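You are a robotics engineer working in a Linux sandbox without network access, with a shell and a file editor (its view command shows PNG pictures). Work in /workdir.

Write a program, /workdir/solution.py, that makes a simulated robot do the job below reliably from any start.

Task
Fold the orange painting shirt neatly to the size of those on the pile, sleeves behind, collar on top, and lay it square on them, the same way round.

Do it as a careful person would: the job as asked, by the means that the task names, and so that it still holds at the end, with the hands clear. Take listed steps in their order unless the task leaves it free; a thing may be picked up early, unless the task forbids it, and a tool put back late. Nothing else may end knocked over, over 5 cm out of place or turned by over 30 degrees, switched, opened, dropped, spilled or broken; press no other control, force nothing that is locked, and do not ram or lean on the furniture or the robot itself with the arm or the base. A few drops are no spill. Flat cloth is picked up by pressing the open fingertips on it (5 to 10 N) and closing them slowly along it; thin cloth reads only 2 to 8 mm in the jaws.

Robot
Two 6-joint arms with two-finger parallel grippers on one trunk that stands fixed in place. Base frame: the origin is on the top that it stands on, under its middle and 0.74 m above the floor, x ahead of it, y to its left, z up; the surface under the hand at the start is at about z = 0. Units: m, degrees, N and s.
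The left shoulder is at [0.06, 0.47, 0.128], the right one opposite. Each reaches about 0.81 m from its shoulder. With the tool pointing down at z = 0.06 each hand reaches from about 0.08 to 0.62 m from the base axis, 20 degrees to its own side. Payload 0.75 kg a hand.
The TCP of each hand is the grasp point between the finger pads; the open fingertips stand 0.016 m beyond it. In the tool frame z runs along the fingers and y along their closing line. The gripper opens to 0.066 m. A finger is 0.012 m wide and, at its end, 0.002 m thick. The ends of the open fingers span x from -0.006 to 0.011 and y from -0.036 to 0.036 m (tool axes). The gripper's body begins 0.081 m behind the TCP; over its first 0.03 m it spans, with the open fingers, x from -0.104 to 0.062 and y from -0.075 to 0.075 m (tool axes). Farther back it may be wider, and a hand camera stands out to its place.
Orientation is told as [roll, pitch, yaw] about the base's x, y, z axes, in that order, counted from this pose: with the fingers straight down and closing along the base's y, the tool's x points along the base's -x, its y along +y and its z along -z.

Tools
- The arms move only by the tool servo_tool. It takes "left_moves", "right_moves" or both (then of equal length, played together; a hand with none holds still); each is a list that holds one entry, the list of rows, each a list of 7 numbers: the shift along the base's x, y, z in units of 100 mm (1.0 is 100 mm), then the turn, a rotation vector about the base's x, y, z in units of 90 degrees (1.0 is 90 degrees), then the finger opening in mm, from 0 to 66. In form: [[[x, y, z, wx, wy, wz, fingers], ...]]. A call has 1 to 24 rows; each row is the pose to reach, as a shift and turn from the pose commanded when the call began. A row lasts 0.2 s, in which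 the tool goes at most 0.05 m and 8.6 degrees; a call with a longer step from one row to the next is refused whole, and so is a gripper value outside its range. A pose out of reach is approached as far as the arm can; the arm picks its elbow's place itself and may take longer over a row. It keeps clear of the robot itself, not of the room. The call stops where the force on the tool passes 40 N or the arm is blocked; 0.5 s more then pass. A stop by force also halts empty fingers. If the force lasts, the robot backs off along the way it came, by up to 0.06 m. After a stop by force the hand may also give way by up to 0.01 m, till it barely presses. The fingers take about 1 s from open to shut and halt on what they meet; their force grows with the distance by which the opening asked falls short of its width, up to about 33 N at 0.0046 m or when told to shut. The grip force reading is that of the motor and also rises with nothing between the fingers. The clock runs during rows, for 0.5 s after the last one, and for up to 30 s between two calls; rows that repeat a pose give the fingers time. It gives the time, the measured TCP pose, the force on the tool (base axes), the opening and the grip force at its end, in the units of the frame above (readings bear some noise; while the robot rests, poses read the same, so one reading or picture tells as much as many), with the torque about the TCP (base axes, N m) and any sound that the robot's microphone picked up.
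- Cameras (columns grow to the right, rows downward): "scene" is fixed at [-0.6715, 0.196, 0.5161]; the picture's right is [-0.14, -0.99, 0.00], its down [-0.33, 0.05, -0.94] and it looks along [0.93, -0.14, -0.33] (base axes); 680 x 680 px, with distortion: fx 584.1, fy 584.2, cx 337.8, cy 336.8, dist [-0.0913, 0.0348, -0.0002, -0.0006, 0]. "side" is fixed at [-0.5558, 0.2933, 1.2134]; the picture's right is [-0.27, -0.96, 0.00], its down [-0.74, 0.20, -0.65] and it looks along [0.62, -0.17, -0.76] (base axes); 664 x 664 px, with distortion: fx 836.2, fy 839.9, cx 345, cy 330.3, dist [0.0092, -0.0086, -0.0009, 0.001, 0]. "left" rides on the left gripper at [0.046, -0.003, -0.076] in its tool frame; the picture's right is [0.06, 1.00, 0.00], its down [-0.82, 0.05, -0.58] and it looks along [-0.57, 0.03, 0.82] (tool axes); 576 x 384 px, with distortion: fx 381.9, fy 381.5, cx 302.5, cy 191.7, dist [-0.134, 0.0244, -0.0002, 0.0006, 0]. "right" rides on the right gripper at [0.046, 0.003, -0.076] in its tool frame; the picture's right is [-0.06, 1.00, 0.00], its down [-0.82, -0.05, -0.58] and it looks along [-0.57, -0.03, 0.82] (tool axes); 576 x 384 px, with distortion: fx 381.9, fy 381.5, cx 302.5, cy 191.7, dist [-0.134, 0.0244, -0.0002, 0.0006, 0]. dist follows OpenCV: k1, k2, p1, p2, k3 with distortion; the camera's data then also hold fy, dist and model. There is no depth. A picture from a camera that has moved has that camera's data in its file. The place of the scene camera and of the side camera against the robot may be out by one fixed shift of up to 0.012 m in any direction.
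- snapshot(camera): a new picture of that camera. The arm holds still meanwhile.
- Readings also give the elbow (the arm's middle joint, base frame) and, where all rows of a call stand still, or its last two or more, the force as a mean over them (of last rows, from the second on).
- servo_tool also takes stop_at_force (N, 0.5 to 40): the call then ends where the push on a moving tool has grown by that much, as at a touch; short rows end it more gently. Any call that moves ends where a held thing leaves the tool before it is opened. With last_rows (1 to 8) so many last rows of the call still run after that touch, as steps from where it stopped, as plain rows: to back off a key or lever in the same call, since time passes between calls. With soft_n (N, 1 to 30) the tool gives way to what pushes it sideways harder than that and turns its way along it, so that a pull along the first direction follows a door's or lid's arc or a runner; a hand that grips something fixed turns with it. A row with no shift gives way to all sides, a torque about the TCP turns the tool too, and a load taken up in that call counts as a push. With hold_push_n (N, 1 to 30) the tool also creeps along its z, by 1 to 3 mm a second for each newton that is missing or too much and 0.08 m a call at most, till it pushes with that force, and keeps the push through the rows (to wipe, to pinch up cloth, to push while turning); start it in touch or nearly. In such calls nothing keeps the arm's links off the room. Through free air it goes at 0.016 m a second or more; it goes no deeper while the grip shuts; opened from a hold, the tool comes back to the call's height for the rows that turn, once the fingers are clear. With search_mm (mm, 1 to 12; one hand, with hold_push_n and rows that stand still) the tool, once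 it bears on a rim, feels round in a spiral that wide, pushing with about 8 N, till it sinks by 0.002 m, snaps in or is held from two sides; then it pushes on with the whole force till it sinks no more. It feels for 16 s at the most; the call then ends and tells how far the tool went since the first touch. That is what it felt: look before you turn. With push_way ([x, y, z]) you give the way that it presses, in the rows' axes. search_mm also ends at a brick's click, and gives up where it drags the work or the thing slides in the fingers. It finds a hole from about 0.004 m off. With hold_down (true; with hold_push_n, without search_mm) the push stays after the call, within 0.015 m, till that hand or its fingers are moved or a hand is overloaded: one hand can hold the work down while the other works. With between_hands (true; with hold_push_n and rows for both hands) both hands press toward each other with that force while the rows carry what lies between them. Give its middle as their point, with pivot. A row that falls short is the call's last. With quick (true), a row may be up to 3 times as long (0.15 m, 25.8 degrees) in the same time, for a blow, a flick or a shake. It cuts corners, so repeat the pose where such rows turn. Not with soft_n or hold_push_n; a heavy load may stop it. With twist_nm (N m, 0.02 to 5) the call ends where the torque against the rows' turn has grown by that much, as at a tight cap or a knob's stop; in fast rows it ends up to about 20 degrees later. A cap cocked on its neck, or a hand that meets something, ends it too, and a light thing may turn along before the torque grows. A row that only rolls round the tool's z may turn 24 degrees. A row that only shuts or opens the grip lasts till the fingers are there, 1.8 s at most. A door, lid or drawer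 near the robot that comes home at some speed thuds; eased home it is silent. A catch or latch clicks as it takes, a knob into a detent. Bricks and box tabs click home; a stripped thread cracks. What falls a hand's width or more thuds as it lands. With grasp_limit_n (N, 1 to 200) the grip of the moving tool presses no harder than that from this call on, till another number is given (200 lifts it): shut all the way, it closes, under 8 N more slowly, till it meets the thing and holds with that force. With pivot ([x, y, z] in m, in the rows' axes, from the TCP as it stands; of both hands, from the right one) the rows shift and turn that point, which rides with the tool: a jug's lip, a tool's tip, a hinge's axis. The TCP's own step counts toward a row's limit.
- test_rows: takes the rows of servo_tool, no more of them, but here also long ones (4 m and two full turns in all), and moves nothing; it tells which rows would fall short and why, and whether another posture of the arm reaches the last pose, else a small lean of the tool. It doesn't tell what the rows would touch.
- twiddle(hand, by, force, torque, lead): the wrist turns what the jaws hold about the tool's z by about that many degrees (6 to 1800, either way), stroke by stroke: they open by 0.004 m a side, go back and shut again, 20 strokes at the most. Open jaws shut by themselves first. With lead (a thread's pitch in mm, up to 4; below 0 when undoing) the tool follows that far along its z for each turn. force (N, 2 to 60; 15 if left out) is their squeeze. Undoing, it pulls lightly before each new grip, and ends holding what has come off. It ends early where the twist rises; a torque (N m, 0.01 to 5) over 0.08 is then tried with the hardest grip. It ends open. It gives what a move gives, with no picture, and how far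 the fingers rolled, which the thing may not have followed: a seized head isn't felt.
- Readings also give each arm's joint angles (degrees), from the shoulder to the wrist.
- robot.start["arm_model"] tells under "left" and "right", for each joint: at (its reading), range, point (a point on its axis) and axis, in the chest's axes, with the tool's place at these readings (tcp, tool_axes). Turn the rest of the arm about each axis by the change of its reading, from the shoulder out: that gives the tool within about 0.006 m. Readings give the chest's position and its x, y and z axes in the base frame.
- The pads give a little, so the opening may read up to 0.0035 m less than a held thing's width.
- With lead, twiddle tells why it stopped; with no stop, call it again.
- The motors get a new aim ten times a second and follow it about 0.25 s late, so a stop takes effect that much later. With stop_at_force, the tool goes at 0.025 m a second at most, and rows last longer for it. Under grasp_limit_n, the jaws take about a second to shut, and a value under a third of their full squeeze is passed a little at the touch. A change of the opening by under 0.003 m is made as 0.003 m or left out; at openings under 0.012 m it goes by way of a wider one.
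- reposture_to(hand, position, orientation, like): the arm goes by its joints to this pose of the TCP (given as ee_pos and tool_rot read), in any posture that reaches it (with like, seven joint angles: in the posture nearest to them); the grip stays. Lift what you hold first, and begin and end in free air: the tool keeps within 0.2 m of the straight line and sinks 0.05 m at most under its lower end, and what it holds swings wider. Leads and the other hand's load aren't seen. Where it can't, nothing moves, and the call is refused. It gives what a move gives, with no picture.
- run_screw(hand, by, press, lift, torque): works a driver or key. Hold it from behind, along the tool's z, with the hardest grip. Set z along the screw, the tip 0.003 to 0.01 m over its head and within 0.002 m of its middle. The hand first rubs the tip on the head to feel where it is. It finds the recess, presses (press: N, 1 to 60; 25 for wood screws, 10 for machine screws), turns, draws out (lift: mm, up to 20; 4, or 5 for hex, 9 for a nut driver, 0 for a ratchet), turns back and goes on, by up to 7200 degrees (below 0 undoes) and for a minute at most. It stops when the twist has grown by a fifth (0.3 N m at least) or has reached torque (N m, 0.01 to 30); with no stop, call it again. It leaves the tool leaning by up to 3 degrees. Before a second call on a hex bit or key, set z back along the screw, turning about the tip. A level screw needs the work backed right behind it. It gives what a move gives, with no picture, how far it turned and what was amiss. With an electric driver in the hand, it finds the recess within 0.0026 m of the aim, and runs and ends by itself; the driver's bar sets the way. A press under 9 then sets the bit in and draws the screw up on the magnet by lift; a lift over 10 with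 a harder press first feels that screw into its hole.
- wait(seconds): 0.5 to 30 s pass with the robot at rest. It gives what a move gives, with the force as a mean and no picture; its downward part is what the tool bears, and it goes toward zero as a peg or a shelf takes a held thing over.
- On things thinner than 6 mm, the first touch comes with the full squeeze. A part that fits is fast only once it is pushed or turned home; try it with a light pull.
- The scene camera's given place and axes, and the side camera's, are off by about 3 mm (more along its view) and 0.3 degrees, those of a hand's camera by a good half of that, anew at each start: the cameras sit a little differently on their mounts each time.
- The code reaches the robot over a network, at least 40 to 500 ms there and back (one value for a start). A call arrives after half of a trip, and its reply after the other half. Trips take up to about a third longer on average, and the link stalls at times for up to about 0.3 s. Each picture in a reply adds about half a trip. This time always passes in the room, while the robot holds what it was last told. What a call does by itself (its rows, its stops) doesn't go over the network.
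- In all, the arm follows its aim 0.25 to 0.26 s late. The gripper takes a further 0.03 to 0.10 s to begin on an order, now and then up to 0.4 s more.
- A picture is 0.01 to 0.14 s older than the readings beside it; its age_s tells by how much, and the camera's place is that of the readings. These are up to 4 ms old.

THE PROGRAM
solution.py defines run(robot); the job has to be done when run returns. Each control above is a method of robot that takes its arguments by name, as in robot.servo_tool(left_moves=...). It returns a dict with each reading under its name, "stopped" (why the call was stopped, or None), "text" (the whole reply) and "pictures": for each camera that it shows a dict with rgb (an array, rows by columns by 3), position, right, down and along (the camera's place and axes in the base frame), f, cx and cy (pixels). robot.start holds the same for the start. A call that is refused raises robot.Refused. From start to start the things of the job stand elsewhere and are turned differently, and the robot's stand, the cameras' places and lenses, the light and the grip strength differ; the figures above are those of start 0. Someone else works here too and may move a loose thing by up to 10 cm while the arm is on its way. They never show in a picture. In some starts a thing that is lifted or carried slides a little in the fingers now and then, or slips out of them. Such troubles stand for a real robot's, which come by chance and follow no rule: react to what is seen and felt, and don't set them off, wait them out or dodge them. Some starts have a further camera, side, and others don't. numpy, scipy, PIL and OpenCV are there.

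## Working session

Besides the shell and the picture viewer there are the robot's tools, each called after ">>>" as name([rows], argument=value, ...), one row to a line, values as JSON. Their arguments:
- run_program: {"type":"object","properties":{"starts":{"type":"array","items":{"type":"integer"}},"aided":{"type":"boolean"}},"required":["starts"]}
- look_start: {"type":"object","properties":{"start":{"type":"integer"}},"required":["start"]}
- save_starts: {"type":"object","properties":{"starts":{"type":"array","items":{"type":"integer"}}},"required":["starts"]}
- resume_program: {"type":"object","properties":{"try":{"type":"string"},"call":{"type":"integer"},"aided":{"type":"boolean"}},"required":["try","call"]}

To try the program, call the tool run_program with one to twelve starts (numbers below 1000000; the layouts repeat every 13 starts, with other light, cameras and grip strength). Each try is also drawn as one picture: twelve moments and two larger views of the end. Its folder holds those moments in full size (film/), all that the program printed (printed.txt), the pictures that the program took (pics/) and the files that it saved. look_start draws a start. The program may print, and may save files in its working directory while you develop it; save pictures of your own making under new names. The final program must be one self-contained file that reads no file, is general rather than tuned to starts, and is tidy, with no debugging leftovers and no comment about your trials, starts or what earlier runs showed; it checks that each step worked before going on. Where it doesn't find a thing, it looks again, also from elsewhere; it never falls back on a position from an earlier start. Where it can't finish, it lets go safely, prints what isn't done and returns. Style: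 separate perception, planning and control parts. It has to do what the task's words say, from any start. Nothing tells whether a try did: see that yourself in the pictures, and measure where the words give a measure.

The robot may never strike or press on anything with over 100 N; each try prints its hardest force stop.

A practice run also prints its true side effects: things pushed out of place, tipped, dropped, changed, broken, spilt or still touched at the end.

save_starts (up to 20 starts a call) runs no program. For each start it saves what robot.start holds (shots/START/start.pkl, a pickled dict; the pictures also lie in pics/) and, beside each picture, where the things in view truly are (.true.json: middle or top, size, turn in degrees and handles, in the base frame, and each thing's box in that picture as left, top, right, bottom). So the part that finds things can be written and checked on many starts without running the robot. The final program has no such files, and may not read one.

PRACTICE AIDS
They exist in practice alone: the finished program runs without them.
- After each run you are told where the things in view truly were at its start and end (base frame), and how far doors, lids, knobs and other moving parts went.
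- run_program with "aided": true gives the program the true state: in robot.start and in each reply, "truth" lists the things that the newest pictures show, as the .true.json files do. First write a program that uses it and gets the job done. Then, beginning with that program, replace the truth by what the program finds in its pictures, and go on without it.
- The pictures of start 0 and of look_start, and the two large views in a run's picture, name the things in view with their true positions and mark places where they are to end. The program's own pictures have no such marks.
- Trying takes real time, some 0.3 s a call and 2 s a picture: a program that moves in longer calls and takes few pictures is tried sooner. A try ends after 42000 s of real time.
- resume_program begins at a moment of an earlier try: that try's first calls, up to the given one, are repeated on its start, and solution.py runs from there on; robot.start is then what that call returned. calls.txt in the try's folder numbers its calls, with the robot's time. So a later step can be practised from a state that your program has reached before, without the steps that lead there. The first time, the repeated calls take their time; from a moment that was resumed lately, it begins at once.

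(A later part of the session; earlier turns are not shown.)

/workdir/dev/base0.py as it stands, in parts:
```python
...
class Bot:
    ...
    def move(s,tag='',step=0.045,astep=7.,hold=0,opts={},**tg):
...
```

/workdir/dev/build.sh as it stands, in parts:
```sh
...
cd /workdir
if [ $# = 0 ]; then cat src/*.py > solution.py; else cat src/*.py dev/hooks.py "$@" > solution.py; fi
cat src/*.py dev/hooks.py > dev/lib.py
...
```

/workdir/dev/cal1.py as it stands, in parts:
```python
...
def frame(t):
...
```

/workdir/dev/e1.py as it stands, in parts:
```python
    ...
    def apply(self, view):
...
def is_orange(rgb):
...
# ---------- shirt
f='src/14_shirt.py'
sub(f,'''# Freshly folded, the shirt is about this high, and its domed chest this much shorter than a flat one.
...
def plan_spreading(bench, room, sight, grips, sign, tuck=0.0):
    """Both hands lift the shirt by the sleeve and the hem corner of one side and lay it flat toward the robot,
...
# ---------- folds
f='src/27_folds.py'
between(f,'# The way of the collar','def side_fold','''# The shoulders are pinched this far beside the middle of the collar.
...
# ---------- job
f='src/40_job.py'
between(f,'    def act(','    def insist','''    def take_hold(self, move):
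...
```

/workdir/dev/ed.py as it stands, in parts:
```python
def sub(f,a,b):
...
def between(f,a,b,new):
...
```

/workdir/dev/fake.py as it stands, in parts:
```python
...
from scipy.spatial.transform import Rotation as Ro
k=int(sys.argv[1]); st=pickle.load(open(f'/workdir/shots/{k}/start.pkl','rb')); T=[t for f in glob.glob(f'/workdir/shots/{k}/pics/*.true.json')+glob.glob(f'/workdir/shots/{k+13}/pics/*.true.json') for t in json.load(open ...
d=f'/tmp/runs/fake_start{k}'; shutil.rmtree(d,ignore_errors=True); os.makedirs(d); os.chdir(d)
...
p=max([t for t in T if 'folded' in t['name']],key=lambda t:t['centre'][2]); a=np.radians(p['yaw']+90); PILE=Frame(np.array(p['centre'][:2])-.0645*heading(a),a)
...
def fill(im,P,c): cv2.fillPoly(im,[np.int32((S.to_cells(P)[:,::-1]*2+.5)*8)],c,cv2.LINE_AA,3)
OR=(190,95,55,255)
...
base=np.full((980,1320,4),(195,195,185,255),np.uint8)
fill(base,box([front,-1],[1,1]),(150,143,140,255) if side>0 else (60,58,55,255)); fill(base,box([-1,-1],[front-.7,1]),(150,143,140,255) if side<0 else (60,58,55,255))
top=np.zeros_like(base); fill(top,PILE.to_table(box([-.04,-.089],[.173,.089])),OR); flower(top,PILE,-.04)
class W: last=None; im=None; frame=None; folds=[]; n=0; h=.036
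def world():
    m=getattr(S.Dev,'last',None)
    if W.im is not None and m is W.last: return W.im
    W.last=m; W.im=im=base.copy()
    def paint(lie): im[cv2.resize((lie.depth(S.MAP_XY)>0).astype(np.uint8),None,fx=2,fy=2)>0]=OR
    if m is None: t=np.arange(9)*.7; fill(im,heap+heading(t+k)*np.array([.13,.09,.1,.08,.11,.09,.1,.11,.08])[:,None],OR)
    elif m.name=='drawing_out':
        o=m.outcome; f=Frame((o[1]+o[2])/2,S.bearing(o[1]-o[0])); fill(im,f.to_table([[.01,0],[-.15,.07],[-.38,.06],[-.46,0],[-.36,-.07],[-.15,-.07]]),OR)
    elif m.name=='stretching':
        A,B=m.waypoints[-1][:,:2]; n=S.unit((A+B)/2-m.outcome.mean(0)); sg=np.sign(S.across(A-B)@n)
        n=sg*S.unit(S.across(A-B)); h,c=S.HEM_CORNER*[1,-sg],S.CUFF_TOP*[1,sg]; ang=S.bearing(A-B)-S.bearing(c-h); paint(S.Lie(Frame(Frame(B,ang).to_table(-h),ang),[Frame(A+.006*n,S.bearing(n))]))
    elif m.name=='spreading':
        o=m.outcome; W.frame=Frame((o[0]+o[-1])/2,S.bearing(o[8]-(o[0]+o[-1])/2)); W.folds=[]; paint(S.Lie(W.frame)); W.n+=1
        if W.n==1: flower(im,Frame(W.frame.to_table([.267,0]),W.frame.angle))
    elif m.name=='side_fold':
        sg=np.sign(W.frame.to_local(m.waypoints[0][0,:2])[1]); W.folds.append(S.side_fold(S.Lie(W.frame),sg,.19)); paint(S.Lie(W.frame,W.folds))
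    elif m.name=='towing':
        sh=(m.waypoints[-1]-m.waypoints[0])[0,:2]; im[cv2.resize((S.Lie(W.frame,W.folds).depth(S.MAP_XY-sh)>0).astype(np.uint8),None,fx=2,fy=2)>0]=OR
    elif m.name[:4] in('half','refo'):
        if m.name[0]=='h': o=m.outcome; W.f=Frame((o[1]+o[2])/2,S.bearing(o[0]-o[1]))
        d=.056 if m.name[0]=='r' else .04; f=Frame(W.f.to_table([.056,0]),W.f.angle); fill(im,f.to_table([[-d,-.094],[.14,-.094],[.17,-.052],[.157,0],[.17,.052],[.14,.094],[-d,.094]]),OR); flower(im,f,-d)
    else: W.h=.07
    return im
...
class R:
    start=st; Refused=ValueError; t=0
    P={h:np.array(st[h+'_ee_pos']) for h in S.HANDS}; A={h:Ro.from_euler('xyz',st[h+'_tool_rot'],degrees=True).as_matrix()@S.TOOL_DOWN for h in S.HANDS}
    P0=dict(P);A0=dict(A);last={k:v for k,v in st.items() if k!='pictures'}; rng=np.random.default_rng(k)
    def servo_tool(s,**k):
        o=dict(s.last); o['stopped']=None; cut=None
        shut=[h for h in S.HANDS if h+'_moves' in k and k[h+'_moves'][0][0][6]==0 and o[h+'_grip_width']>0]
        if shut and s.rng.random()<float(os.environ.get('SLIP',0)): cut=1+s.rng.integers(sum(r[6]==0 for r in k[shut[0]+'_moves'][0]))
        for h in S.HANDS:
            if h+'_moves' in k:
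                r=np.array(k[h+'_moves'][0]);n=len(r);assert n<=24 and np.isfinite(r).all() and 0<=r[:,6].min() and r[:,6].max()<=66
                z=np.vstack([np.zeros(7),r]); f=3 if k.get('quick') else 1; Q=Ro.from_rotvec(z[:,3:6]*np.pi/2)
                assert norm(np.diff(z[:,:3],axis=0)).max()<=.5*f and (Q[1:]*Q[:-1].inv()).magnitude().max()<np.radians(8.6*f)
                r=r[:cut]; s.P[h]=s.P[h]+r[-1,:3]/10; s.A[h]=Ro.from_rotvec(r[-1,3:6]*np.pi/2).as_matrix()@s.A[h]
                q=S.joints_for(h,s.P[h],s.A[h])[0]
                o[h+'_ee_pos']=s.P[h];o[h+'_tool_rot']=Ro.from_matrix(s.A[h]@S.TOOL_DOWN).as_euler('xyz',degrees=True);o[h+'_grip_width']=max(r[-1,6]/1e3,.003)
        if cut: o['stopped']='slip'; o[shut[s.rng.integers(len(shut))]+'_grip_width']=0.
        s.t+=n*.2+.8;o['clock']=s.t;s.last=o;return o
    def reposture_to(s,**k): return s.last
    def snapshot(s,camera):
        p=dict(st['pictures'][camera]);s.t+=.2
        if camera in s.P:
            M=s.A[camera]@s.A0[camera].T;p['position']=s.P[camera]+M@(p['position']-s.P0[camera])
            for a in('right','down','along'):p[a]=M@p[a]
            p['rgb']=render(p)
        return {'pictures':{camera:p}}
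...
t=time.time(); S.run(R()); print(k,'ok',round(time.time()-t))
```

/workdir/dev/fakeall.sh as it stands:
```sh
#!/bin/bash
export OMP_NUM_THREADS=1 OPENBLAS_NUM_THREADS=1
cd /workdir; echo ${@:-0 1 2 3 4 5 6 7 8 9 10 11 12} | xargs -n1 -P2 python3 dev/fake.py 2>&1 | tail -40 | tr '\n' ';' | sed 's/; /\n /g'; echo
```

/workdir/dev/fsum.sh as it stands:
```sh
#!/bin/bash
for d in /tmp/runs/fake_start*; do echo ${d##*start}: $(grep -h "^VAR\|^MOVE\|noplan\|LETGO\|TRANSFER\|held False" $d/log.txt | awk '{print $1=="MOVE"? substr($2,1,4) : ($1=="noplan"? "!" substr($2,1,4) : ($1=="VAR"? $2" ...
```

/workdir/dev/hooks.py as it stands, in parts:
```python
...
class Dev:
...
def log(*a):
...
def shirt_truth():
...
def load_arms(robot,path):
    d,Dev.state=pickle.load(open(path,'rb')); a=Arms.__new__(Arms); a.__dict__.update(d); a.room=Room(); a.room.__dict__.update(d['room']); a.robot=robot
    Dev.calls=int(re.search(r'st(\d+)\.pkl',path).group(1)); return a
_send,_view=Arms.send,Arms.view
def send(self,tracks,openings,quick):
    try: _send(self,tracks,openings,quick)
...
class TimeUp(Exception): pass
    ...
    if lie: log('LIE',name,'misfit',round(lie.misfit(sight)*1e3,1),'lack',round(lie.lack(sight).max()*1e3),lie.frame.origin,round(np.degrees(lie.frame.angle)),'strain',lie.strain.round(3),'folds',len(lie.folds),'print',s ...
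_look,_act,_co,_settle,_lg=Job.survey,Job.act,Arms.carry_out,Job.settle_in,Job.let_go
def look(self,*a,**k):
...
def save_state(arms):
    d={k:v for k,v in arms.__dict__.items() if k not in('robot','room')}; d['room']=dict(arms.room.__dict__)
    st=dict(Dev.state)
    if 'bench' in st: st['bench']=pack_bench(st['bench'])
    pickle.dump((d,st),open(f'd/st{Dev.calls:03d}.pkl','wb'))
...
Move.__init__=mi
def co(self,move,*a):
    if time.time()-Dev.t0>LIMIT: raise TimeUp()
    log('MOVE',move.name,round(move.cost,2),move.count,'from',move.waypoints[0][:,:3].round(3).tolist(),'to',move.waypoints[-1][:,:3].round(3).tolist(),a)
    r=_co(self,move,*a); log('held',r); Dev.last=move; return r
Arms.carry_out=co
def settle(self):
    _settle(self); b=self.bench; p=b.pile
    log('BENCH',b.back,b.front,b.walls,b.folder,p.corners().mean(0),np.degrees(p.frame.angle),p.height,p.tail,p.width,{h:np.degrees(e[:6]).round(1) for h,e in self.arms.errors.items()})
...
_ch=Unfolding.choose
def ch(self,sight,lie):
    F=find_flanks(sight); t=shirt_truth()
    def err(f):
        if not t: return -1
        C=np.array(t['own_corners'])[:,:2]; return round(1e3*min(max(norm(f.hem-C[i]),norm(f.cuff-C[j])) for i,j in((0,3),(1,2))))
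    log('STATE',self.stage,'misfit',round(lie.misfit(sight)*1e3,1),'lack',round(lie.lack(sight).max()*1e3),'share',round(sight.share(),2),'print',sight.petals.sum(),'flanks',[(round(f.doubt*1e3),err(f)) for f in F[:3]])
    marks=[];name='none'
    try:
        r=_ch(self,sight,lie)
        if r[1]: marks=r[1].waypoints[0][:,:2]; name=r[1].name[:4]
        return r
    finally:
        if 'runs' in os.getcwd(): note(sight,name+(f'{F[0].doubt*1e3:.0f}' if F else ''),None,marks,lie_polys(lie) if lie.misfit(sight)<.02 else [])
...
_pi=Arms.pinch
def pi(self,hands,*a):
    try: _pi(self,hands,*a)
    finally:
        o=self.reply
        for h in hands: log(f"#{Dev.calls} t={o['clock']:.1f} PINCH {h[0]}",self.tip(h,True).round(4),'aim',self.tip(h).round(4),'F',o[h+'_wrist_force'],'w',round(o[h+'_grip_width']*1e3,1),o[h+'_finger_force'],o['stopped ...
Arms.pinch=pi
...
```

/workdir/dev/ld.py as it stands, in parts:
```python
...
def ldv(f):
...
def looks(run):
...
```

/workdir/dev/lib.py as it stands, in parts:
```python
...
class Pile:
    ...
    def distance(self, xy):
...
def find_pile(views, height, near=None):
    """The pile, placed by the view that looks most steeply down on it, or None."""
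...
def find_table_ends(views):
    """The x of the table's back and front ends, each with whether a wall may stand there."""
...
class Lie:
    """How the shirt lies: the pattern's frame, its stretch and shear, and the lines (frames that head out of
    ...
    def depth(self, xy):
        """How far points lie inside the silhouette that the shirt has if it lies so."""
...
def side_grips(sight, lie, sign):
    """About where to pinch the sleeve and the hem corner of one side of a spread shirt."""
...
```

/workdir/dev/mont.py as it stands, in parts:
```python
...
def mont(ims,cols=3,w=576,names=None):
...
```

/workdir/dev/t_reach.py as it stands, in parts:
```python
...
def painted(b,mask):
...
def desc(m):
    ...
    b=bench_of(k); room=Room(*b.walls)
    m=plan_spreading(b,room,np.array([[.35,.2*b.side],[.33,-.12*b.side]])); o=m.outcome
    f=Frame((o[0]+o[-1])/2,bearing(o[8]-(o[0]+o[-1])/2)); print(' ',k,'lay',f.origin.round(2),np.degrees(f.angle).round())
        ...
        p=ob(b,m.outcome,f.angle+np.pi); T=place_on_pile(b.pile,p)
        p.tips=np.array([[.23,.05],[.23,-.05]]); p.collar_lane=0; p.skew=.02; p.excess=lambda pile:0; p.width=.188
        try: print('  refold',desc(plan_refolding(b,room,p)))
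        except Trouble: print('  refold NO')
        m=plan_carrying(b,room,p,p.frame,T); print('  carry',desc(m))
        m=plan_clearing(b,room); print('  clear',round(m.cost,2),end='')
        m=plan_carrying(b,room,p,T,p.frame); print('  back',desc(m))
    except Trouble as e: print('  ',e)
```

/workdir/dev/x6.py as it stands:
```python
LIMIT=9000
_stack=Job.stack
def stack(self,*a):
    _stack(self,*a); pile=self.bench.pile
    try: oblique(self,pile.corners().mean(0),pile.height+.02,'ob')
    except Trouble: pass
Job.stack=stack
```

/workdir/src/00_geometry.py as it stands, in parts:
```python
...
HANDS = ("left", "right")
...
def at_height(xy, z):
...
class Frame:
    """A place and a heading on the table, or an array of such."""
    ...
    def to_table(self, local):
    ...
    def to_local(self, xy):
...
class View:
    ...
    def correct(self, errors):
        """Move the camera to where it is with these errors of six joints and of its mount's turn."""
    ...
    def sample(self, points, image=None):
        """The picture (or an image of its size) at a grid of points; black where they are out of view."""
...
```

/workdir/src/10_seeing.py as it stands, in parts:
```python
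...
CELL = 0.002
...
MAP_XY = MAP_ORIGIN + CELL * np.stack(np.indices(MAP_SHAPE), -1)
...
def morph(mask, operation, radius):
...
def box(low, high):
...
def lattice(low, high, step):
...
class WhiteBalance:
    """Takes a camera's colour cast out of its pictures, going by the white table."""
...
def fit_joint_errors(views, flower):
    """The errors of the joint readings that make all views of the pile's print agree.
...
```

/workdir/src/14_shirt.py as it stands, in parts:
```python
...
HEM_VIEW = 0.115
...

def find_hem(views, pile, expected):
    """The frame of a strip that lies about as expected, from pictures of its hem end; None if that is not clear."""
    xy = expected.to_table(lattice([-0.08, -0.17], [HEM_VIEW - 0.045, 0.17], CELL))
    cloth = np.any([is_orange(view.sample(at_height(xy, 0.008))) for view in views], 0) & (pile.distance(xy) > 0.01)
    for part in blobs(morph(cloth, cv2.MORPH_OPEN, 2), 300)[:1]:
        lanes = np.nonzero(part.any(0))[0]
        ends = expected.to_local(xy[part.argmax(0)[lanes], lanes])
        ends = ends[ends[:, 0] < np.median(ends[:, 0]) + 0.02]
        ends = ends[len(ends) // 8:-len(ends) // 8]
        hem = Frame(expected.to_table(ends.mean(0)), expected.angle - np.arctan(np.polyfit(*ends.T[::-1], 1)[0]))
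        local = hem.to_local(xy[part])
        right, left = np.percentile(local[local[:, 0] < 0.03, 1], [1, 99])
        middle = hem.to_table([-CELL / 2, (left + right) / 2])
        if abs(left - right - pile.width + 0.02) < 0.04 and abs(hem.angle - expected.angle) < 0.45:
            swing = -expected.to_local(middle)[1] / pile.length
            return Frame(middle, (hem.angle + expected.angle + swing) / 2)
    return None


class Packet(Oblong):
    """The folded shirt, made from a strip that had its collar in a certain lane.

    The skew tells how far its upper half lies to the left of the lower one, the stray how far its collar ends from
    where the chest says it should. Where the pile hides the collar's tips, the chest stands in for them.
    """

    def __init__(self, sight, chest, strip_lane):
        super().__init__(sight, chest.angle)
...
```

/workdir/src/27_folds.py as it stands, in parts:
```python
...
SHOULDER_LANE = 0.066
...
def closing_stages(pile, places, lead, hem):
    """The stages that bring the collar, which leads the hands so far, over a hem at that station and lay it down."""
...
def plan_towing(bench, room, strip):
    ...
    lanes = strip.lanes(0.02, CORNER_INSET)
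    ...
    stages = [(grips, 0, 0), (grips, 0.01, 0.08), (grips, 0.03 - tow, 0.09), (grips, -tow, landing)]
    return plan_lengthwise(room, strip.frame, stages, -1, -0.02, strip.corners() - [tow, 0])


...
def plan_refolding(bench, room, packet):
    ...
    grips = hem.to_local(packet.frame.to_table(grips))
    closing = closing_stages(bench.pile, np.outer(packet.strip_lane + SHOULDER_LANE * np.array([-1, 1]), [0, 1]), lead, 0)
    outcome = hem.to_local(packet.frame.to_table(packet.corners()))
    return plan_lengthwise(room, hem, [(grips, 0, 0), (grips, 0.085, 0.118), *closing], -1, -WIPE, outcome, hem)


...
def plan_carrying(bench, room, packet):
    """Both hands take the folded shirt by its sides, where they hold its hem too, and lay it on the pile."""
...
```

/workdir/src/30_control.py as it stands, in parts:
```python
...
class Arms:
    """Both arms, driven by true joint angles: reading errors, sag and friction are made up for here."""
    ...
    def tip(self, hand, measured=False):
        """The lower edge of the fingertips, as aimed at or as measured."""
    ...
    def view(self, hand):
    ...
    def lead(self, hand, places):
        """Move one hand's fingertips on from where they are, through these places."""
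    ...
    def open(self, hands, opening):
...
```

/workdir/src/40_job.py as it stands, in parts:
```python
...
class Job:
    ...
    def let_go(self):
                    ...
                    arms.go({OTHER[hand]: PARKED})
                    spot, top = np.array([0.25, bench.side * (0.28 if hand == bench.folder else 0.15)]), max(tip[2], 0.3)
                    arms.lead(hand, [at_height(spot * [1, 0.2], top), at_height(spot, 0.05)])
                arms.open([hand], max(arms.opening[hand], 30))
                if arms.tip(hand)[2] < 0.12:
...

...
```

```bash
cd /workdir/dev && cat > e2.py <<'EOF'
from ed import *
sub('src/27_folds.py','''    closing = closing_stages(bench.pile, np.outer(packet.strip_lane + SHOULDER_LANE * np.array([-1, 1]), [0, 1]), lead, 0)
''','''    abreast = np.outer(packet.strip_lane + SHOULDER_LANE * np.array([-1, 1]), [0, 1])
    stages = [(grips, 0, 0), (grips, 0.085, 0.118), *closing_stages(bench.pile, abreast, lead, 0)]
''')
sub('src/27_folds.py','[(grips, 0, 0), (grips, 0.085, 0.118), *closing], -1','stages, -1')
sub('src/40_job.py','''                    spot, top = np.array([0.25, bench.side * (0.28 if hand == bench.folder else 0.15)]), max(tip[2], 0.3)
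                    arms.lead(hand, [at_height(spot * [1, 0.2], top), at_height(spot, 0.05)])
''','''                    spot = np.array([0.25, bench.side * (0.28 if hand == bench.folder else 0.15)])
                    arms.lead(hand, [at_height(spot * [1, 0.2], max(tip[2], 0.3)), at_height(spot, 0.05)])
''')
H='dev/hooks.py'
sub(H,"_look,_act,_co,_settle,_lg=Job.survey,Job.act,Arms.carry_out,Job.settle_in,Job.let_go","_look,_act,_settle,_lg=Job.survey,Job.act,Job.settle_in,Job.let_go")
between(H,"def co(self,move,*a):","def settle(self):",'''def co(self,move):
    if move is None: return _act(self,move)
    if time.time()-Dev.t0>LIMIT: raise TimeUp()
    log('MOVE',move.name,round(move.cost,2),len(move.rows),'from',move.waypoints[0][:,:3].round(3).tolist(),'to',move.waypoints[-1][:,:3].round(3).tolist())
    Dev.now=move
    r=_act(self,move); log('held',r); Dev.now=None
    if r: Dev.last=move
    return r
Job.act=co
_fh=find_hem
def find_hem(views,pile,expected):
    r=_fh(views,pile,expected); t=shirt_truth()
    log('HEM',*((expected.to_local(r.origin).round(4),np.degrees(r.angle-expected.angle).round(1)) if r else [None]),'true',t and expected.to_local(np.array(t['own_corners'])[:2,:2]).ravel())
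    if 'runs' in os.getcwd():
        xy=expected.to_table(lattice([-.12,-.2],[.2,.2],.001)); ims=[]
        for v in views:
            a=v.sample(at_height(xy,.008))[...,::-1].copy()
            for f,c in ((expected,(255,255,0)),(r,(0,255,0))):
                if f: cv2.polylines(a,[np.int32((expected.to_local(f.to_table([[.1,-.085],[0,-.085],[0,.085],[.1,.085]]))+[.12,.2])[:,::-1]*1000)],False,c,1)
            ims.append(a[::-1,::-1])
        cv2.imwrite(f'm{Dev.calls:03d}_hem.jpg',np.vstack(ims))
        pickle.dump(([v.no for v in views],expected.origin,expected.angle,(pile.frame.origin,pile.frame.angle,pile.height,pile.tail,pile.width)),open(f'd/hem{Dev.calls:03d}.pkl','wb'))
    return r
''')
sub(H,"def ch(self,sight,lie):","def ch(self,sight,lie,skip):")
sub(H,"r=_ch(self,sight,lie)","r=_ch(self,sight,lie,skip)")
sub(H,'''def pi(self,hands,*a):
    try: _pi(self,hands,*a)
    finally:
        o=self.reply
        for h in hands:''','''def pi(self,move,*a):
    try: return _pi(self,move,*a)
    finally:
        o=self.reply
        for h in move.hands:''')
sub(H,'''    st=dict(Dev.state)
''','''    st=dict(Dev.state); d['balance']={h:b.casts for h,b in arms.balance.items()}
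''')
sub(H,'''a.room.__dict__.update(d['room']); a.robot=robot
''','''a.room.__dict__.update(d['room']); a.robot=robot
    casts=d.get('balance',{}); a.balance={h:WhiteBalance() for h in HANDS}
    for h,c in casts.items(): a.balance[h].casts=c
''')
T='dev/t_reach.py'
s=open('/workdir/'+T).read().replace('.0645','.066').replace('.176','.188').replace('m.count','len(m.rows)')
open('/workdir/'+T,'w').write(s)
sub(T,"m=plan_spreading(b,room,np.array([[.35,.2*b.side],[.33,-.12*b.side]])); o=m.outcome",
"l0=Lie(Frame([.2,-.1*b.side],b.side*np.pi/2)); s0=painted(b,l0.depth(MAP_XY)>0); m=plan_spreading(b,room,s0,side_grips(s0,l0,-b.side),-b.side); o=m.outcome")
sub(T,"p.excess=lambda pile:0; p.width=.188","p.strip_lane=0; p.width=.188")
sub(T,"plan_carrying(b,room,p,p.frame,T)","plan_carrying(b,room,p)")
sub(T,"""print('  clear',round(m.cost,2),end='')
        m=plan_carrying(b,room,p,T,p.frame); print('  back',desc(m))""","print('  clear',round(m.cost,2))")
F='dev/fake.py'
sub(F,"""    m=getattr(S.Dev,'last',None)
    if W.im is not None and m is W.last: return W.im
""","""    m=getattr(S.Dev,'last',None); now=getattr(S.Dev,'now',None)
    if now is not None and now.hem is not None and R.mid:
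        im=base.copy(); fill(im,Frame(now.hem.to_table([.012,.02]),now.hem.angle-.06).to_table(box([0,-.085],[.25,.085])),OR); return im
    if W.im is not None and m is W.last: return W.im
""")
sub(F,"start=st; Refused=ValueError; t=0","start=st; Refused=ValueError; t=0; mid=False")
sub(F,"s.t+=n*.2+.8;o['clock']=s.t;s.last=o;return o","R.mid=all(k[h+'_moves'][0][-1][6]==0 for h in S.HANDS if h+'_moves' in k)\n        s.t+=n*.2+.8;o['clock']=s.t;s.last=o;return o")
sub(F,"box([-.04,-.089],[.173,.089])","box([-.04,-.092],[.173,.092])")
EOF
./py e2.py && ./build.sh dev/x6.py && time ./tr.sh
```

```text
built
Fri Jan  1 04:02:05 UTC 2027
  
0 lay [ .28 -0.02] 100.0  tow .24 .94 | r .55 t13 .40 t13 | l .52 t13 .74 t54 tw-12  fold h .18 gap -0.006 2.74 | r .62 t31 .46 t16 | l .40 t11 .57 t11  refold 4.38 | l .59 t3 .56 t27 | r .43 t30 .46 t17  carry 2.80 | l .51 t19 .60 t11 | r .52 t20 .32 t35  clear .03  
1 lay [ .22 -0.1 ] 90.0  tow .19 1.01 | r .44 t18 .30 t18 | l .57 t8 .73 t53 tw-12  fold h .12 gap .021 2.23 | r .61 t23 tw7 .37 t6 | l .41 t16 .62 t20  refold 2.66 | r .40 t11 .42 t11 | l .62 t26 tw-16 .59 t27  carry 3.85 | l .57 t12 .68 t34 | r .42 t27 tw10 .18 t46 tw30  clear .04  
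2 lay [0.24 .08] -100.0  tow .19 .91 | r .57 t13 .73 t53 tw10 | l .48 t13 .36 t13  fold h .12 gap .023 1.14 | r .38 t11 .60 t13 | l .61 t17 .39 t11  refold 4.35 | r .60 t36 tw10 .58 t12 | l .45 t16 .48 t16  carry 2.97 | r .51 t11 .67 t31 | l .52 t32 .22 t12  clear .02  
3 lay [ .22 -0.1 ] 90.0  tow .19 1.01 | r .44 t18 .30 t18 | l .57 t8 .73 t53 tw-12  fold h .12 gap .018 1.92 | r .61 t23 tw7 .35 t11 | l .41 t11 .64 t22  refold 3.80 | r .39 t11 .41 t11 | l .63 t29 tw-26 .60 t27  carry 3.26 | l .59 t12 .73 t54 tw4 | r .40 t27 tw10 .30 t12  clear .01  
4 lay [ .22 -0.06] 90.0  tow .23 2.48 | r .48 t13 .30 t13 | l .53 t28 .73 t57 tw-12  fold h .17 gap .024 2.29 | r .61 t27 tw7 .43 t26 | l .41 t11 .57 t10  refold 5.21 | l .59 t3 .57 t26 | r .40 t30 .43 t18  carry 3.39 | l .52 t19 .71 t44 tw-9 | r .50 t23 .26 t15  clear .04  
5 lay [0.22 .06] -95.0  tow .22 1.01 | r .54 t5 .73 t53 tw11 | l .48 t18 .33 t18  fold h .13 gap .014 1.67 | r .39 t16 .58 t16 | l .60 t18 .40 t6  refold 3.73 | l .38 t21 .41 t6 | r .61 t4 tw10 .58 t24 tw-4  carry 5.89 | r .49 t21 .66 t30 tw4 | l .52 t43 .18 t27 tw10  clear .03  
6 lay [0.22 .1 ] -95.0  tow .18 .89 | r .58 t13 .73 t53 tw10 | l .44 t13 .32 t13  fold h .12 gap .021 1.67 | r .39 t16 .61 t18 | l .60 t18 .37 t6  refold 2.90 | r .61 t28 tw16 .58 t27 | l .42 t11 .45 t11  carry 4.60 | r .52 t12 .68 t35 | l .49 t41 .20 t15  clear .02  
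7 lay [ .22 -0.08] 90.0  tow .21 1.02 | r .46 t18 .31 t18 | l .55 t7 .73 t53 tw-12  fold h .15 gap .024 2.51 | r .61 t28 tw7 .41 t26 | l .41 t11 .58 t11  refold 5.95 | l .61 t4 tw-10 .58 t23 | r .39 t33 .41 t18  carry 3.64 | l .53 t15 .65 t26 | r .49 t29 .24 t14 tw-10  clear .02  
8 lay [ .22 -0.1 ] 90.0  tow .19 1.01 | r .44 t18 .30 t18 | l .57 t8 .73 t53 tw-12  fold h .12 gap .022 2.25 | r .61 t23 tw7 .36 t6 | l .41 t16 .63 t22  refold 3.48 | r .39 t11 .41 t11 | l .62 t30 tw-19 .60 t28  carry 3.00 | l .58 t12 .71 t45 | r .42 t24 .28 t16 tw-10  clear .02  
9 lay [ .22 -0.12] 90.0  tow .17 1.43 | r .42 t13 .30 t13 | l .59 t20 .73 t55 tw-12  fold h .12 gap .021 2.24 | r .61 t23 tw7 .36 t6 | l .41 t16 .63 t21  refold 2.91 | r .40 t11 .42 t11 | l .62 t28 tw-16 .59 t27  carry 3.01 | l .57 t12 .75 t58 tw-17 | r .42 t24 .24 t15  clear .03  
10 lay [ .24 -0.06] 95.0  tow .22 1.04 | r .49 t18 .34 t18 | l .54 t8 .74 t54 tw-12  fold h .14 gap .023 1.58 | r .61 t21 .41 t11 | l .40 t11 .58 t11  refold 3.93 | l .61 t4 tw-10 .58 t30 tw7 | r .39 t22 .41 t6  carry 4.02 | l .53 t15 .67 t32 | r .47 t32 .26 t12  clear .01  
11 lay [0.22 .06] -95.0  tow .22 1.01 | r .54 t5 .73 t53 tw11 | l .48 t18 .33 t18  fold h .17 gap .021 1.71 | r .39 t16 .56 t16 | l .61 t18 .43 t3  refold 3.70 | l .41 t25 .44 t17 | r .58 t13 .55 t29  carry 2.67 | r .45 t26 .62 t18 | l .55 t19 .22 t26  clear .02  
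12 lay [0.26 .02] -110.0  tow .23 1.63 | r .52 t18 .73 t50 tw10 | l .55 t13 .43 t13  fold h .12 gap .013 .80 | r .36 t11 .62 t19 | l .61 t12 .38 t11  refold NO  carry 3.03 | r .56 t11 .63 t20 | l .53 t32 .21 t26  clear .03
real	0m57.688s
user	1m23.096s
sys	0m10.178s
```

```bash
cd /workdir/dev && time ./fakeall.sh 0 2 5 7 && ./fsum.sh 0 && grep -h "^HEM" /tmp/runs/fake_start{0,2,5,7}/log.txt
```

```text
The shirt lies on the pile.;0 ok 39;The shirt lies on the pile.;2 ok 39;Not done: the shirt is not folded and on the pile, as the shirt was not found.;5 ok 117;Not done: the shirt is not folded and on the pile, as the shirt was not found.;7 ok 119;
0: draw draw stre spre spre side side towi !half half carr
12: draw draw stre [ a move was cut short (slip)] draw [ a move was cut short (slip)] draw [ a move was cut short (slip)] draw draw stre spre spre [ a move was cut short (slip)] spre side side towi !half half refo [ a move was cut short (slip)] draw draw stre spre side side towi !half half refo
2: draw draw stre spre spre side side towi !half half refo carr
3: draw [ a move was cut short (slip)] draw [ a move was cut short (slip)] draw draw [ a move was cut short (slip)] draw draw stre spre [ a move was cut short (slip)] spre spre [ a move was cut short (slip)] spre [ a move was cut short (slip)] spre side side towi !half half !refo refo carr
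5: draw draw stre spre spre side side towi half refo carr [ the shirt does not lie square on the pile] clea [ the shirt was not found] [ the shirt was not found] [ the shirt was not found] [ the shirt was not found] [ the shirt was not found] [ the shirt was not found] [ the shirt was not found] [ the shirt was not found] [ the shirt was not found] [ the shirt was not found] [ the shirt was not found] [ the shirt was no
7: draw draw stre spre spre side side towi !half half refo carr [ the shirt does not lie square on the pile] clea [ the shirt was not found] [ the shirt was not found] [ the shirt was not found] [ the shirt was not found] [ the shirt was not found] [ the shirt was not found] [ the shirt was not found] [ the shirt was not found] [ the shirt was not found] [ the shirt was not found] [ the shirt was not found] [ the shirt
9: draw draw stre spre [ a move was cut short (slip)] spre [ a move was cut short (slip)] spre spre side side towi !half half refo carr
HEM None true None
HEM None true None
HEM None true None
HEM None true None
HEM None true None
HEM None true None
HEM None true None
real	2m40.102s
user	4m10.188s
sys	0m38.784s
```

```bash
cd /workdir/dev && cat t3.py t4.py
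```

```text
from ld import *
ims=[];lab=[]
for run in (17,20):
  for k,n,s,t in cached(run):
    if s.cloth is None or s.share()<.8 or s.shows_print(): continue
    lie=fit_flat(s); m=lie.misfit(s)
    if m>.017: continue
    body=PATTERN_RIM[np.abs(PATTERN_RIM[:,1])<.16]; core=PATTERN_RIM[np.abs(PATTERN_RIM[:,1])<.11]
    ex=np.maximum(-lie.depth(s.rim),0); l=lie.lack(s,body)
    C=np.array(t['own_corners']) if t else np.zeros((2,3))
    txt=f'{k}:{n} m{m*1e3:.0f} b{l.mean()*1e3:.1f}/{l.max()*1e3:.0f} c{lie.lack(s,core).max()*1e3:.0f}'
    print(txt,f'ex {ex.mean()*1e3:.1f}/{ex.max()*1e3:.0f}',lie.strain.round(3),is_flat(s,lie),round(1e3*norm(C[0,:2]-C[1,:2])),round(s.share(),2))
    ims.append((l.mean(),draw(s.rgb,(),lie_polys(lie),s.cloth,.28),txt))
ims.sort(key=lambda x:x[0])
cv2.imwrite('/workdir/v/a.png',mont([i[1] for i in ims],8,250,[i[2] for i in ims]))
from ld import *
import re
R=[]
for run in (9,17,20):
  for d in sorted(glob.glob(f'/workdir/runs/{run:03d}_start*')):
    k=int(d.split('start')[1])
    for hand in HANDS:
      A=[]
      for f in sorted(glob.glob(d+f'/d/v*_{hand}.pkl'))[::2]:
        v=ldv(f); rgb=cv2.blur(v.rgb,(3,3))[::3,::3].astype(float); lr=np.log((rgb[...,0]+3)/(rgb[...,1]+3))
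        cl=(lr>.2)&(rgb[...,0]>70)&(rgb[...,1]>rgb[...,2]); cl=morph(cl,cv2.MORPH_ERODE,2)
        P=at_height(lattice([.1,-.4],[.38,.4],.01),0); t=v.sample(P).reshape(-1,3).astype(float); t=t[(t.min(1)>110)&(t[:,0]<1.25*t[:,1])]
        if cl.sum()<400 or len(t)<60: continue
        c=np.median(rgb[cl],0); tb=np.median(t,0)
        hs=cv2.cvtColor(np.float32([[c,tb]])/255,cv2.COLOR_RGB2HSV)[0]
        A.append([hs[0,0]/2,hs[0,1]*255,hs[1,0]/2,hs[1,1]*255,*c,*tb,int(re.search(r'v(\d+)_',f)[1])])
      A=np.array(A)
      if len(A): 
        i=A[:,0].argmax(); R.append(A)
        if A[:,0].max()>10.5 or A[:,1].min()<125: print(run,k,hand[0],len(A),'hue',A[:,0].min().round(1),A[:,0].max().round(1),'sat min',A[:,1].min().round(),'worst',A[i,4:].astype(int))
R=np.vstack(R); np.save('/tmp/col.npy',R)
for nm,x in (('cloth',R[:,4:7]),('table',R[:,7:10]),('ratio',R[:,4:7]/R[:,7:10])):
    print(nm,'r/g',np.percentile(x[:,0]/x[:,1],[0,1,50,99,100]).round(2),'r/b',np.percentile(x[:,0]/x[:,2],[0,1,50,99,100]).round(2),'g/b',np.percentile(x[:,1]/x[:,2],[0,1,50,99,100]).round(2))
```

```bash
cd /tmp/runs && grep -h "^TOP\|^PACKET\|^BENCH" fake_start{0,2,5,7}/log.txt | cut -c1-200; cd /workdir/dev && ./py -c "
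import cv2,glob
from mont import mont
f=sorted(glob.glob('/tmp/runs/fake_start[0257]/m*_hem.jpg'))
cv2.imwrite('/workdir/v/a.png',mont([cv2.imread(x) for x in f],7,260,[x[20:] for x in f]))"
```

```text
BENCH -0.055 0.645 (np.float64(-0.255), np.float64(0.645)) left [ 0.241  -0.1582] 7.057319023188944 0.03606090311788574 0.05099999999999992 0.184 {'left': array([-0., -0.,  0.,  0., -0.,  0.]), 'right
PACKET True True [0.247 0.155] -80.0 L 0.216 W 0.183 bulge 0.001 tips [ 0.2161  0.0469  0.2162 -0.0571] widths [0.183 0.184 0.184] flower [ 0.0461 -0.0054] ang 0.1 skew -0.010 stray 0.000 gap -0.000 N
TOP overhang 0.004 shift [-0.0022  0.0053] turn -0.1 gaps 0.01
BENCH -0.24657142857142858 0.4559999999999999 (np.float64(-0.4465714285714286), np.float64(0.706)) right [0.21   0.2502] 167.07820746125356 0.036047509577101906 0.05099999999999992 0.184 {'left': arra
PACKET True False [ 0.203 -0.095] 85.0 L 0.205 W 0.183 bulge 0.001 tips [ 0.204  0.048  0.205 -0.048] widths [0.184 0.182 0.182] flower [0.043  0.0012] ang 0.2 skew 0.002 stray 0.009 gap 0.036 None
PACKET True True [ 0.204 -0.111] 85.2 L 0.221 W 0.183 bulge 0.001 tips [ 0.22   0.046  0.221 -0.048] widths [0.183 0.184 0.184] flower [ 0.0594 -0.0009] ang 0.0 skew -0.002 stray 0.009 gap 0.036 None
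TOP overhang 0.004 shift [-0.0133  0.0011] turn -0.0 gaps 0.019
BENCH -0.258 0.4 (np.float64(-0.458), np.float64(0.65)) right [0.1499 0.2512] -146.1632742443682 0.03613832000665057 0.05099999999999992 0.184 {'left': array([-0., -0.,  0., -0., -0., -0.]), 'right': 
PACKET True False [ 0.202 -0.108] 84.8 L 0.205 W 0.184 bulge 0.001 tips [ 0.205  0.05   0.204 -0.05 ] widths [0.184 0.184 0.182] flower [0.0435 0.0011] ang 0.1 skew 0.001 stray 0.010 gap 0.044 None
PACKET True True [ 0.2   -0.128] 84.8 L 0.221 W 0.183 bulge 0.001 tips [ 0.221  0.05   0.221 -0.05 ] widths [0.182 0.183 0.182] flower [ 0.0639 -0.0027] ang 0.1 skew -0.002 stray 0.013 gap 0.048 None
TOP overhang 0.005 shift [-0.0177  0.0029] turn -0.1 gaps 0.023
BENCH -0.11 0.591 (np.float64(-0.31), np.float64(0.591)) left [ 0.1921 -0.2362] 9.89969947308527 0.03605855709836328 0.05099999999999992 0.184 {'left': array([-0., -0., -0.,  0., -0.,  0.]), 'right': 
PACKET True False [0.214 0.112] -88.8 L 0.204 W 0.183 bulge 0.001 tips [ 0.205  0.044  0.203 -0.044] widths [0.183 0.183 0.183] flower [ 0.0445 -0.0003] ang -0.9 skew -0.009 stray 0.011 gap 0.038 None
PACKET True True [0.214 0.132] -89.0 L 0.221 W 0.183 bulge 0.001 tips [ 0.221  0.042  0.221 -0.052] widths [0.183 0.185 0.183] flower [ 0.0647 -0.0004] ang -0.8 skew -0.014 stray 0.014 gap 0.042 None
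TOP overhang 0.005 shift [-0.0185  0.0008] turn 0.8 gaps 0.025
```

View /workdir/v/a.png

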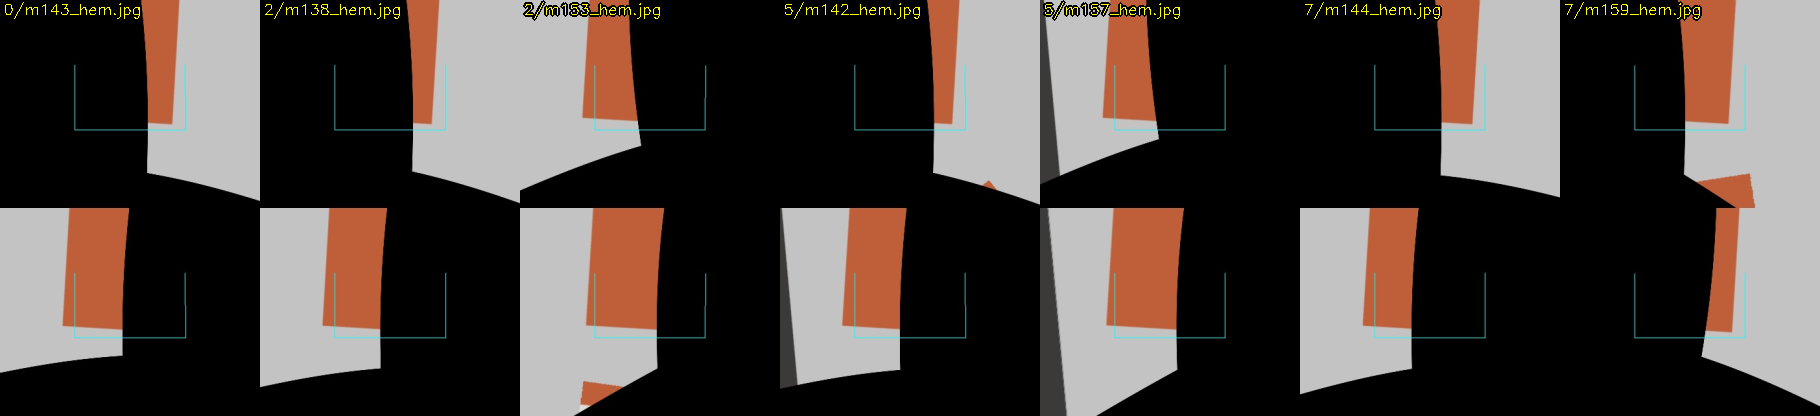

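```bash
cd /workdir/dev && cat > e2.py <<'EOF'
from ed import *
between('src/14_shirt.py','def find_hem(','class Packet(','''def find_hem(views, pile, expected):
    """The frame of a strip that lies about as expected, from pictures of its hem end; None if that is not clear."""
    xy = expected.to_table(lattice([-0.08, -0.17], [HEM_VIEW - 0.045, 0.17], CELL))
    cloth = np.any([is_orange(view.sample(at_height(xy, 0.008))) for view in views], 0) & (pile.distance(xy) > 0.01)
    cloth = morph(cloth, cv2.MORPH_OPEN, 2)
    lanes = np.nonzero(cloth[:-10].any(0))[0]
    if len(lanes) < 40:
        return None
    ends = expected.to_local(xy[cloth.argmax(0)[lanes], lanes])
    ends = ends[np.abs(ends[:, 0] - np.median(ends[:, 0])) < 0.025][6:-6]
    if len(ends) < 25:
        return None
    hem = Frame(expected.to_table(ends.mean(0)), expected.angle - np.arctan(np.polyfit(*ends.T[::-1], 1)[0]))
    local = hem.to_local(xy[cloth])
    right, left = np.percentile(local[local[:, 0] < 0.03, 1], [1, 99])
    if abs(left - right - pile.width + 0.02) > 0.04 or abs(hem.angle - expected.angle) > 0.45:
        return None
    middle = hem.to_table([-CELL / 2, (left + right) / 2])
    swing = -expected.to_local(middle)[1] / pile.length
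    return Frame(middle, (hem.angle + expected.angle + swing) / 2)


''')
sub('dev/fake.py',"d=.056 if m.name[0]=='r' else .04; f=Frame(W.f.to_table([.056,0]),W.f.angle); fill(im,f.to_table([[-d,-.094],[.14,-.094],[.17,-.052],[.157,0],[.17,.052],[.14,.094],[-d,.094]]),OR)",
"d=.05 if m.name[0]=='r' else .03; f=Frame(W.f.to_table([.056,0]),W.f.angle); fill(im,f.to_table([[-d,-.094],[.14,-.094],[.17,-.052],[.157,0],[.17,.052],[.14,.094],[-d,.094]]),OR)")
EOF
./py e2.py && ./build.sh dev/x6.py && rm -rf /tmp/runs/fake_start* && ./fakeall.sh 0 5 && ./fsum.sh 0 && grep -h "^HEM" /tmp/runs/fake_start*/log.txt
```

```text
built
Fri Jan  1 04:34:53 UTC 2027
The shirt lies on the pile.;5 ok 42;dev time limit;0 ok 72;
0: draw draw stre spre spre side side towi !half half [ the shirt is not folded like the others] draw draw stre spre side side towi !half half [ the shirt is not folded like the others] draw draw stre spre side side
5: draw draw stre spre spre side side towi half refo refo carr
HEM [0.0135 0.0193] -3.9 true None
HEM [0.0135 0.0196] -3.9 true None
HEM [0.0138 0.0197] -4.0 true None
HEM [0.0138 0.0196] -3.9 true None
HEM [0.0135 0.0196] -3.9 true None
```

```bash
cd /workdir/dev && time ./py t3.py
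```

```text
27:119 m8 b3.8/25 c23 ex 1.0/8 [-0.033  0.     0.006] False 255 0.93
27:133 m5 b2.1/20 c11 ex 0.8/8 [-0.022 -0.002  0.03 ] True 266 0.96
27:247 m9 b3.4/32 c32 ex 0.7/6 [-0.025 -0.005  0.053] False 273 0.93
27:263 m4 b2.0/28 c4 ex 0.7/5 [-0.015  0.002  0.037] True 272 0.97
29:105 m3 b0.8/11 c6 ex 0.5/5 [-0.013  0.001  0.001] True 286 0.98
30:107 m3 b0.5/10 c3 ex 0.9/5 [-0.018  0.01   0.024] True 284 0.99
31:250 m10 b1.2/10 c6 ex 1.3/19 [-0.025 -0.014 -0.029] True 269 0.91
31:262 m10 b1.5/12 c9 ex 0.9/12 [-0.033 -0.013  0.   ] True 265 0.89
33:115 m4 b0.6/6 c4 ex 1.1/8 [-0.028  0.001  0.025] True 299 0.97
33:214 m5 b1.5/9 c9 ex 1.2/7 [-0.018  0.01  -0.009] True 302 0.98
35:187 m4 b1.3/10 c5 ex 0.8/4 [-0.014 -0.001  0.027] True 280 0.97
36:161 m14 b7.7/49 c49 ex 1.1/10 [-0.024  0.001  0.062] False 270 0.91
36:175 m3 b0.9/18 c2 ex 1.1/6 [-0.004  0.018  0.009] True 276 1.01
38:87 m4 b1.2/7 c7 ex 0.9/9 [-0.028  0.001  0.013] True 296 0.95
38:119 m3 b0.7/10 c3 ex 1.0/9 [-0.022  0.009  0.012] True 301 0.96
39:225 m5 b1.9/15 c4 ex 0.8/5 [-0.013 -0.007  0.044] True 259 0.96
40:256 m12 b5.7/37 c17 ex 0.8/19 [-0.026 -0.035  0.045] False 231 0.88
40:270 m11 b6.5/45 c14 ex 1.2/14 [-0.02  -0.017  0.061] False 226 0.91
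40:284 m13 b7.5/44 c13 ex 1.0/16 [-0.025 -0.018  0.041] False 221 0.88
40:312 m8 b3.5/29 c10 ex 1.3/16 [-0.028 -0.025  0.062] False 228 0.92
40:326 m8 b4.0/31 c9 ex 1.1/15 [-0.021 -0.016  0.052] False 231 0.93
41:103 m3 b1.0/18 c6 ex 0.7/6 [-0.02   0.002  0.035] True 278 0.98
42:91 m15 b13.8/79 c62 ex 0.8/8 [-0.025 -0.009  0.03 ] False 267 0.87
42:105 m5 b2.1/12 c7 ex 0.9/9 [-0.016 -0.018  0.043] True 282 0.95
42:250 m3 b1.2/19 c3 ex 0.5/5 [-0.026 -0.004  0.   ] True 262 0.96
43:113 m6 b1.9/22 c8 ex 0.5/7 [-0.031 -0.016  0.038] True 247 0.92
43:223 m15 b11.2/53 c17 ex 0.5/9 [-0.057 -0.018  0.026] False 127 0.83
44:173 m9 b1.9/21 c4 ex 0.6/7 [-0.035 -0.008  0.017] True 223 0.89
44:185 m13 b2.5/22 c3 ex 0.5/6 [-0.047 -0.015 -0.005] True 218 0.86
44:197 m8 b1.3/13 c5 ex 0.8/6 [-0.027 -0.007  0.016] True 257 0.92
44:223 m10 b1.9/26 c5 ex 0.6/5 [-0.039 -0.003  0.004] True 212 0.88
44:237 m11 b0.9/9 c6 ex 1.0/7 [-0.035 -0.    -0.019] True 268 0.9
44:251 m10 b1.5/23 c6 ex 0.8/9 [-0.029 -0.003  0.003] True 259 0.9
45:91 m13 b7.3/36 c36 ex 1.3/10 [-0.036  0.004  0.025] False 246 0.92
45:105 m6 b1.8/15 c15 ex 1.8/18 [-0.01   0.006  0.038] False 279 0.99
45:119 m5 b1.8/23 c4 ex 1.8/11 [-0.007  0.007  0.024] True 252 0.99
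45:149 m6 b2.4/24 c7 ex 1.8/12 [-0.012  0.005  0.034] True 234 0.98
46:109 m10 b5.2/38 c26 ex 1.5/14 [-0.022 -0.017  0.091] False 236 0.93
46:123 m10 b6.1/43 c27 ex 1.6/13 [-0.016 -0.018  0.094] False 231 0.93
46:137 m9 b5.1/39 c23 ex 1.1/9 [-0.016 -0.019  0.085] False 233 0.93
46:165 m10 b5.7/37 c18 ex 1.0/10 [-0.018 -0.017  0.062] False 222 0.92
46:179 m3 b1.2/18 c3 ex 1.0/9 [-0.011 -0.007  0.034] True 257 0.98
48:91 m3 b0.7/5 c5 ex 1.1/9 [-0.017  0.003  0.041] True 306 0.99
49:177 m16 b12.1/47 c47 ex 0.8/6 [-0.021 -0.013  0.023] False 246 0.87
49:191 m3 b0.8/6 c6 ex 0.6/8 [-0.025 -0.017  0.038] True 280 0.95
49:341 m15 b10.3/52 c52 ex 0.6/4 [-0.03  -0.005  0.044] False 278 0.88
49:355 m3 b0.4/5 c4 ex 1.0/7 [-0.005  0.006  0.02 ] True 299 1.0
50:101 m15 b9.4/43 c43 ex 0.5/6 [-0.033 -0.017  0.033] False 242 0.87
50:115 m2 b0.5/5 c5 ex 0.9/8 [-0.01   0.007  0.009] True 296 0.99
real	1m16.159s
user	1m8.452s
sys	0m7.170s
```

```bash
cd /workdir/dev && grep -h "^PACKET" /tmp/runs/fake_start0/log.txt | cut -c1-250; cat > t7.py <<'EOF'
from ld import *
import re,lib
# white balance: calibration + pile on saved views
for run,ks in ((20,(39,40,41,44,46,49)),):
  for k in ks:
    fs=sorted(glob.glob(f'/workdir/runs/{run:03d}_start{k}/d/v*.pkl'))
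    first=min(n for kk,n in looks(run) if kk==k)
    V=[ldv(f) for f in fs if int(re.search(r'v(\d+)_',f)[1])<first-4]
    for wb in (0,1):
        if wb:
            B={h:WhiteBalance() for h in HANDS}
            for v in V: B[v.hand].apply(v)
        p=find_pile(V,.036)
        e,fl,ag=fit_joint_errors(V,at_height(p.frame.origin,.036))
        p=find_pile(V,fl[2],fl[:2])
        print(k,wb,len(V),len(ag),fl.round(4),round(p.tail,3),round(p.width,3),np.degrees(p.frame.angle).round(1),find_table_ends(V),wb and [np.median(b.casts,0).round(2) for b in B.values()])
        for v in V: v.correct(np.zeros(9))
EOF
time ./py t7.py
```

```text
PACKET True False [0.238 0.157] -83.9 L 0.207 W 0.184 bulge 0.000 tips [ 0.2076  0.047   0.2074 -0.057 ] widths [0.182 0.184 0.184] flower [ 0.0375 -0.0047] ang -0.1 skew -0.010 stray 0.009 gap 0.013 None
PACKET True False [0.237 0.158] -84.0 L 0.207 W 0.184 bulge 0.000 tips [ 0.2071  0.0477  0.2072 -0.0563] widths [0.183 0.183 0.182] flower [ 0.0372 -0.0045] ang 0.1 skew -0.009 stray 0.009 gap 0.014 None
39 0 23 17 [ 0.1756 -0.1634  0.0362] 0.049 0.196 6.9 [(np.float64(-0.051000000000000004), np.False_), (np.float64(0.642), np.True_)] 0
39 1 23 17 [ 0.1755 -0.1632  0.0363] 0.047 0.192 6.7 [(np.float64(-0.051000000000000004), np.False_), (np.float64(0.642), np.True_)] [array([1.04, 1.  , 0.93]), array([1.02, 1.  , 0.93])]
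40 0 42 31 [ 0.0654 -0.2514  0.036 ] 0.049 0.18 -8.9 [(np.float64(-0.108), np.False_), (np.float64(0.584), np.True_)] 0
40 1 42 32 [ 0.0654 -0.2516  0.0362] 0.047 0.176 -8.9 [(np.float64(-0.108), np.False_), (np.float64(0.584), np.True_)] [array([1.05, 1.  , 0.89]), array([1.02, 1.  , 0.92])]
41 0 22 17 [0.2733 0.2352 0.0369] 0.049 0.176 168.1 [(np.float64(-0.242), np.True_), (np.float64(0.45), np.False_)] 0
41 1 22 17 [0.2733 0.2352 0.0369] 0.048 0.178 168.1 [(np.float64(-0.242), np.True_), (np.float64(0.45), np.False_)] [array([0.95, 1.  , 0.98]), array([1.01, 1.  , 0.93])]
44 0 35 29 [0.2042 0.29   0.0364] 0.047 0.182 -145.2 [(np.float64(-0.258), np.False_), (np.float64(0.399), np.False_)] 0
44 1 35 29 [0.2042 0.29   0.0364] 0.046 0.18 -145.2 [(np.float64(-0.258), np.False_), (np.float64(0.399), np.False_)] [array([1.02, 1.  , 0.96]), array([1.  , 1.  , 0.95])]
46 0 23 18 [ 0.1285 -0.2448  0.0356] 0.051 0.193 10.8 [(np.float64(-0.09799999999999999), np.False_), (np.float64(0.596), np.True_)] 0
46 1 23 18 [ 0.1285 -0.2448  0.0356] 0.047 0.192 10.8 [(np.float64(-0.09799999999999999), np.False_), (np.float64(0.596), np.True_)] [array([1.07, 1.  , 0.92]), array([0.96, 1.  , 0.97])]
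49 0 77 51 [ 0.152  -0.2826  0.037 ] 0.047 0.18 29.2 [(np.float64(-0.053), np.False_), (np.float64(0.642), np.True_)] 0
49 1 77 51 [ 0.152  -0.2826  0.037 ] 0.045 0.18 29.2 [(np.float64(-0.053), np.False_), (np.float64(0.642), np.True_)] [array([1.02, 1.  , 0.98]), array([1.  , 1.  , 0.98])]
real	3m10.182s
user	2m58.103s
sys	0m22.875s
```

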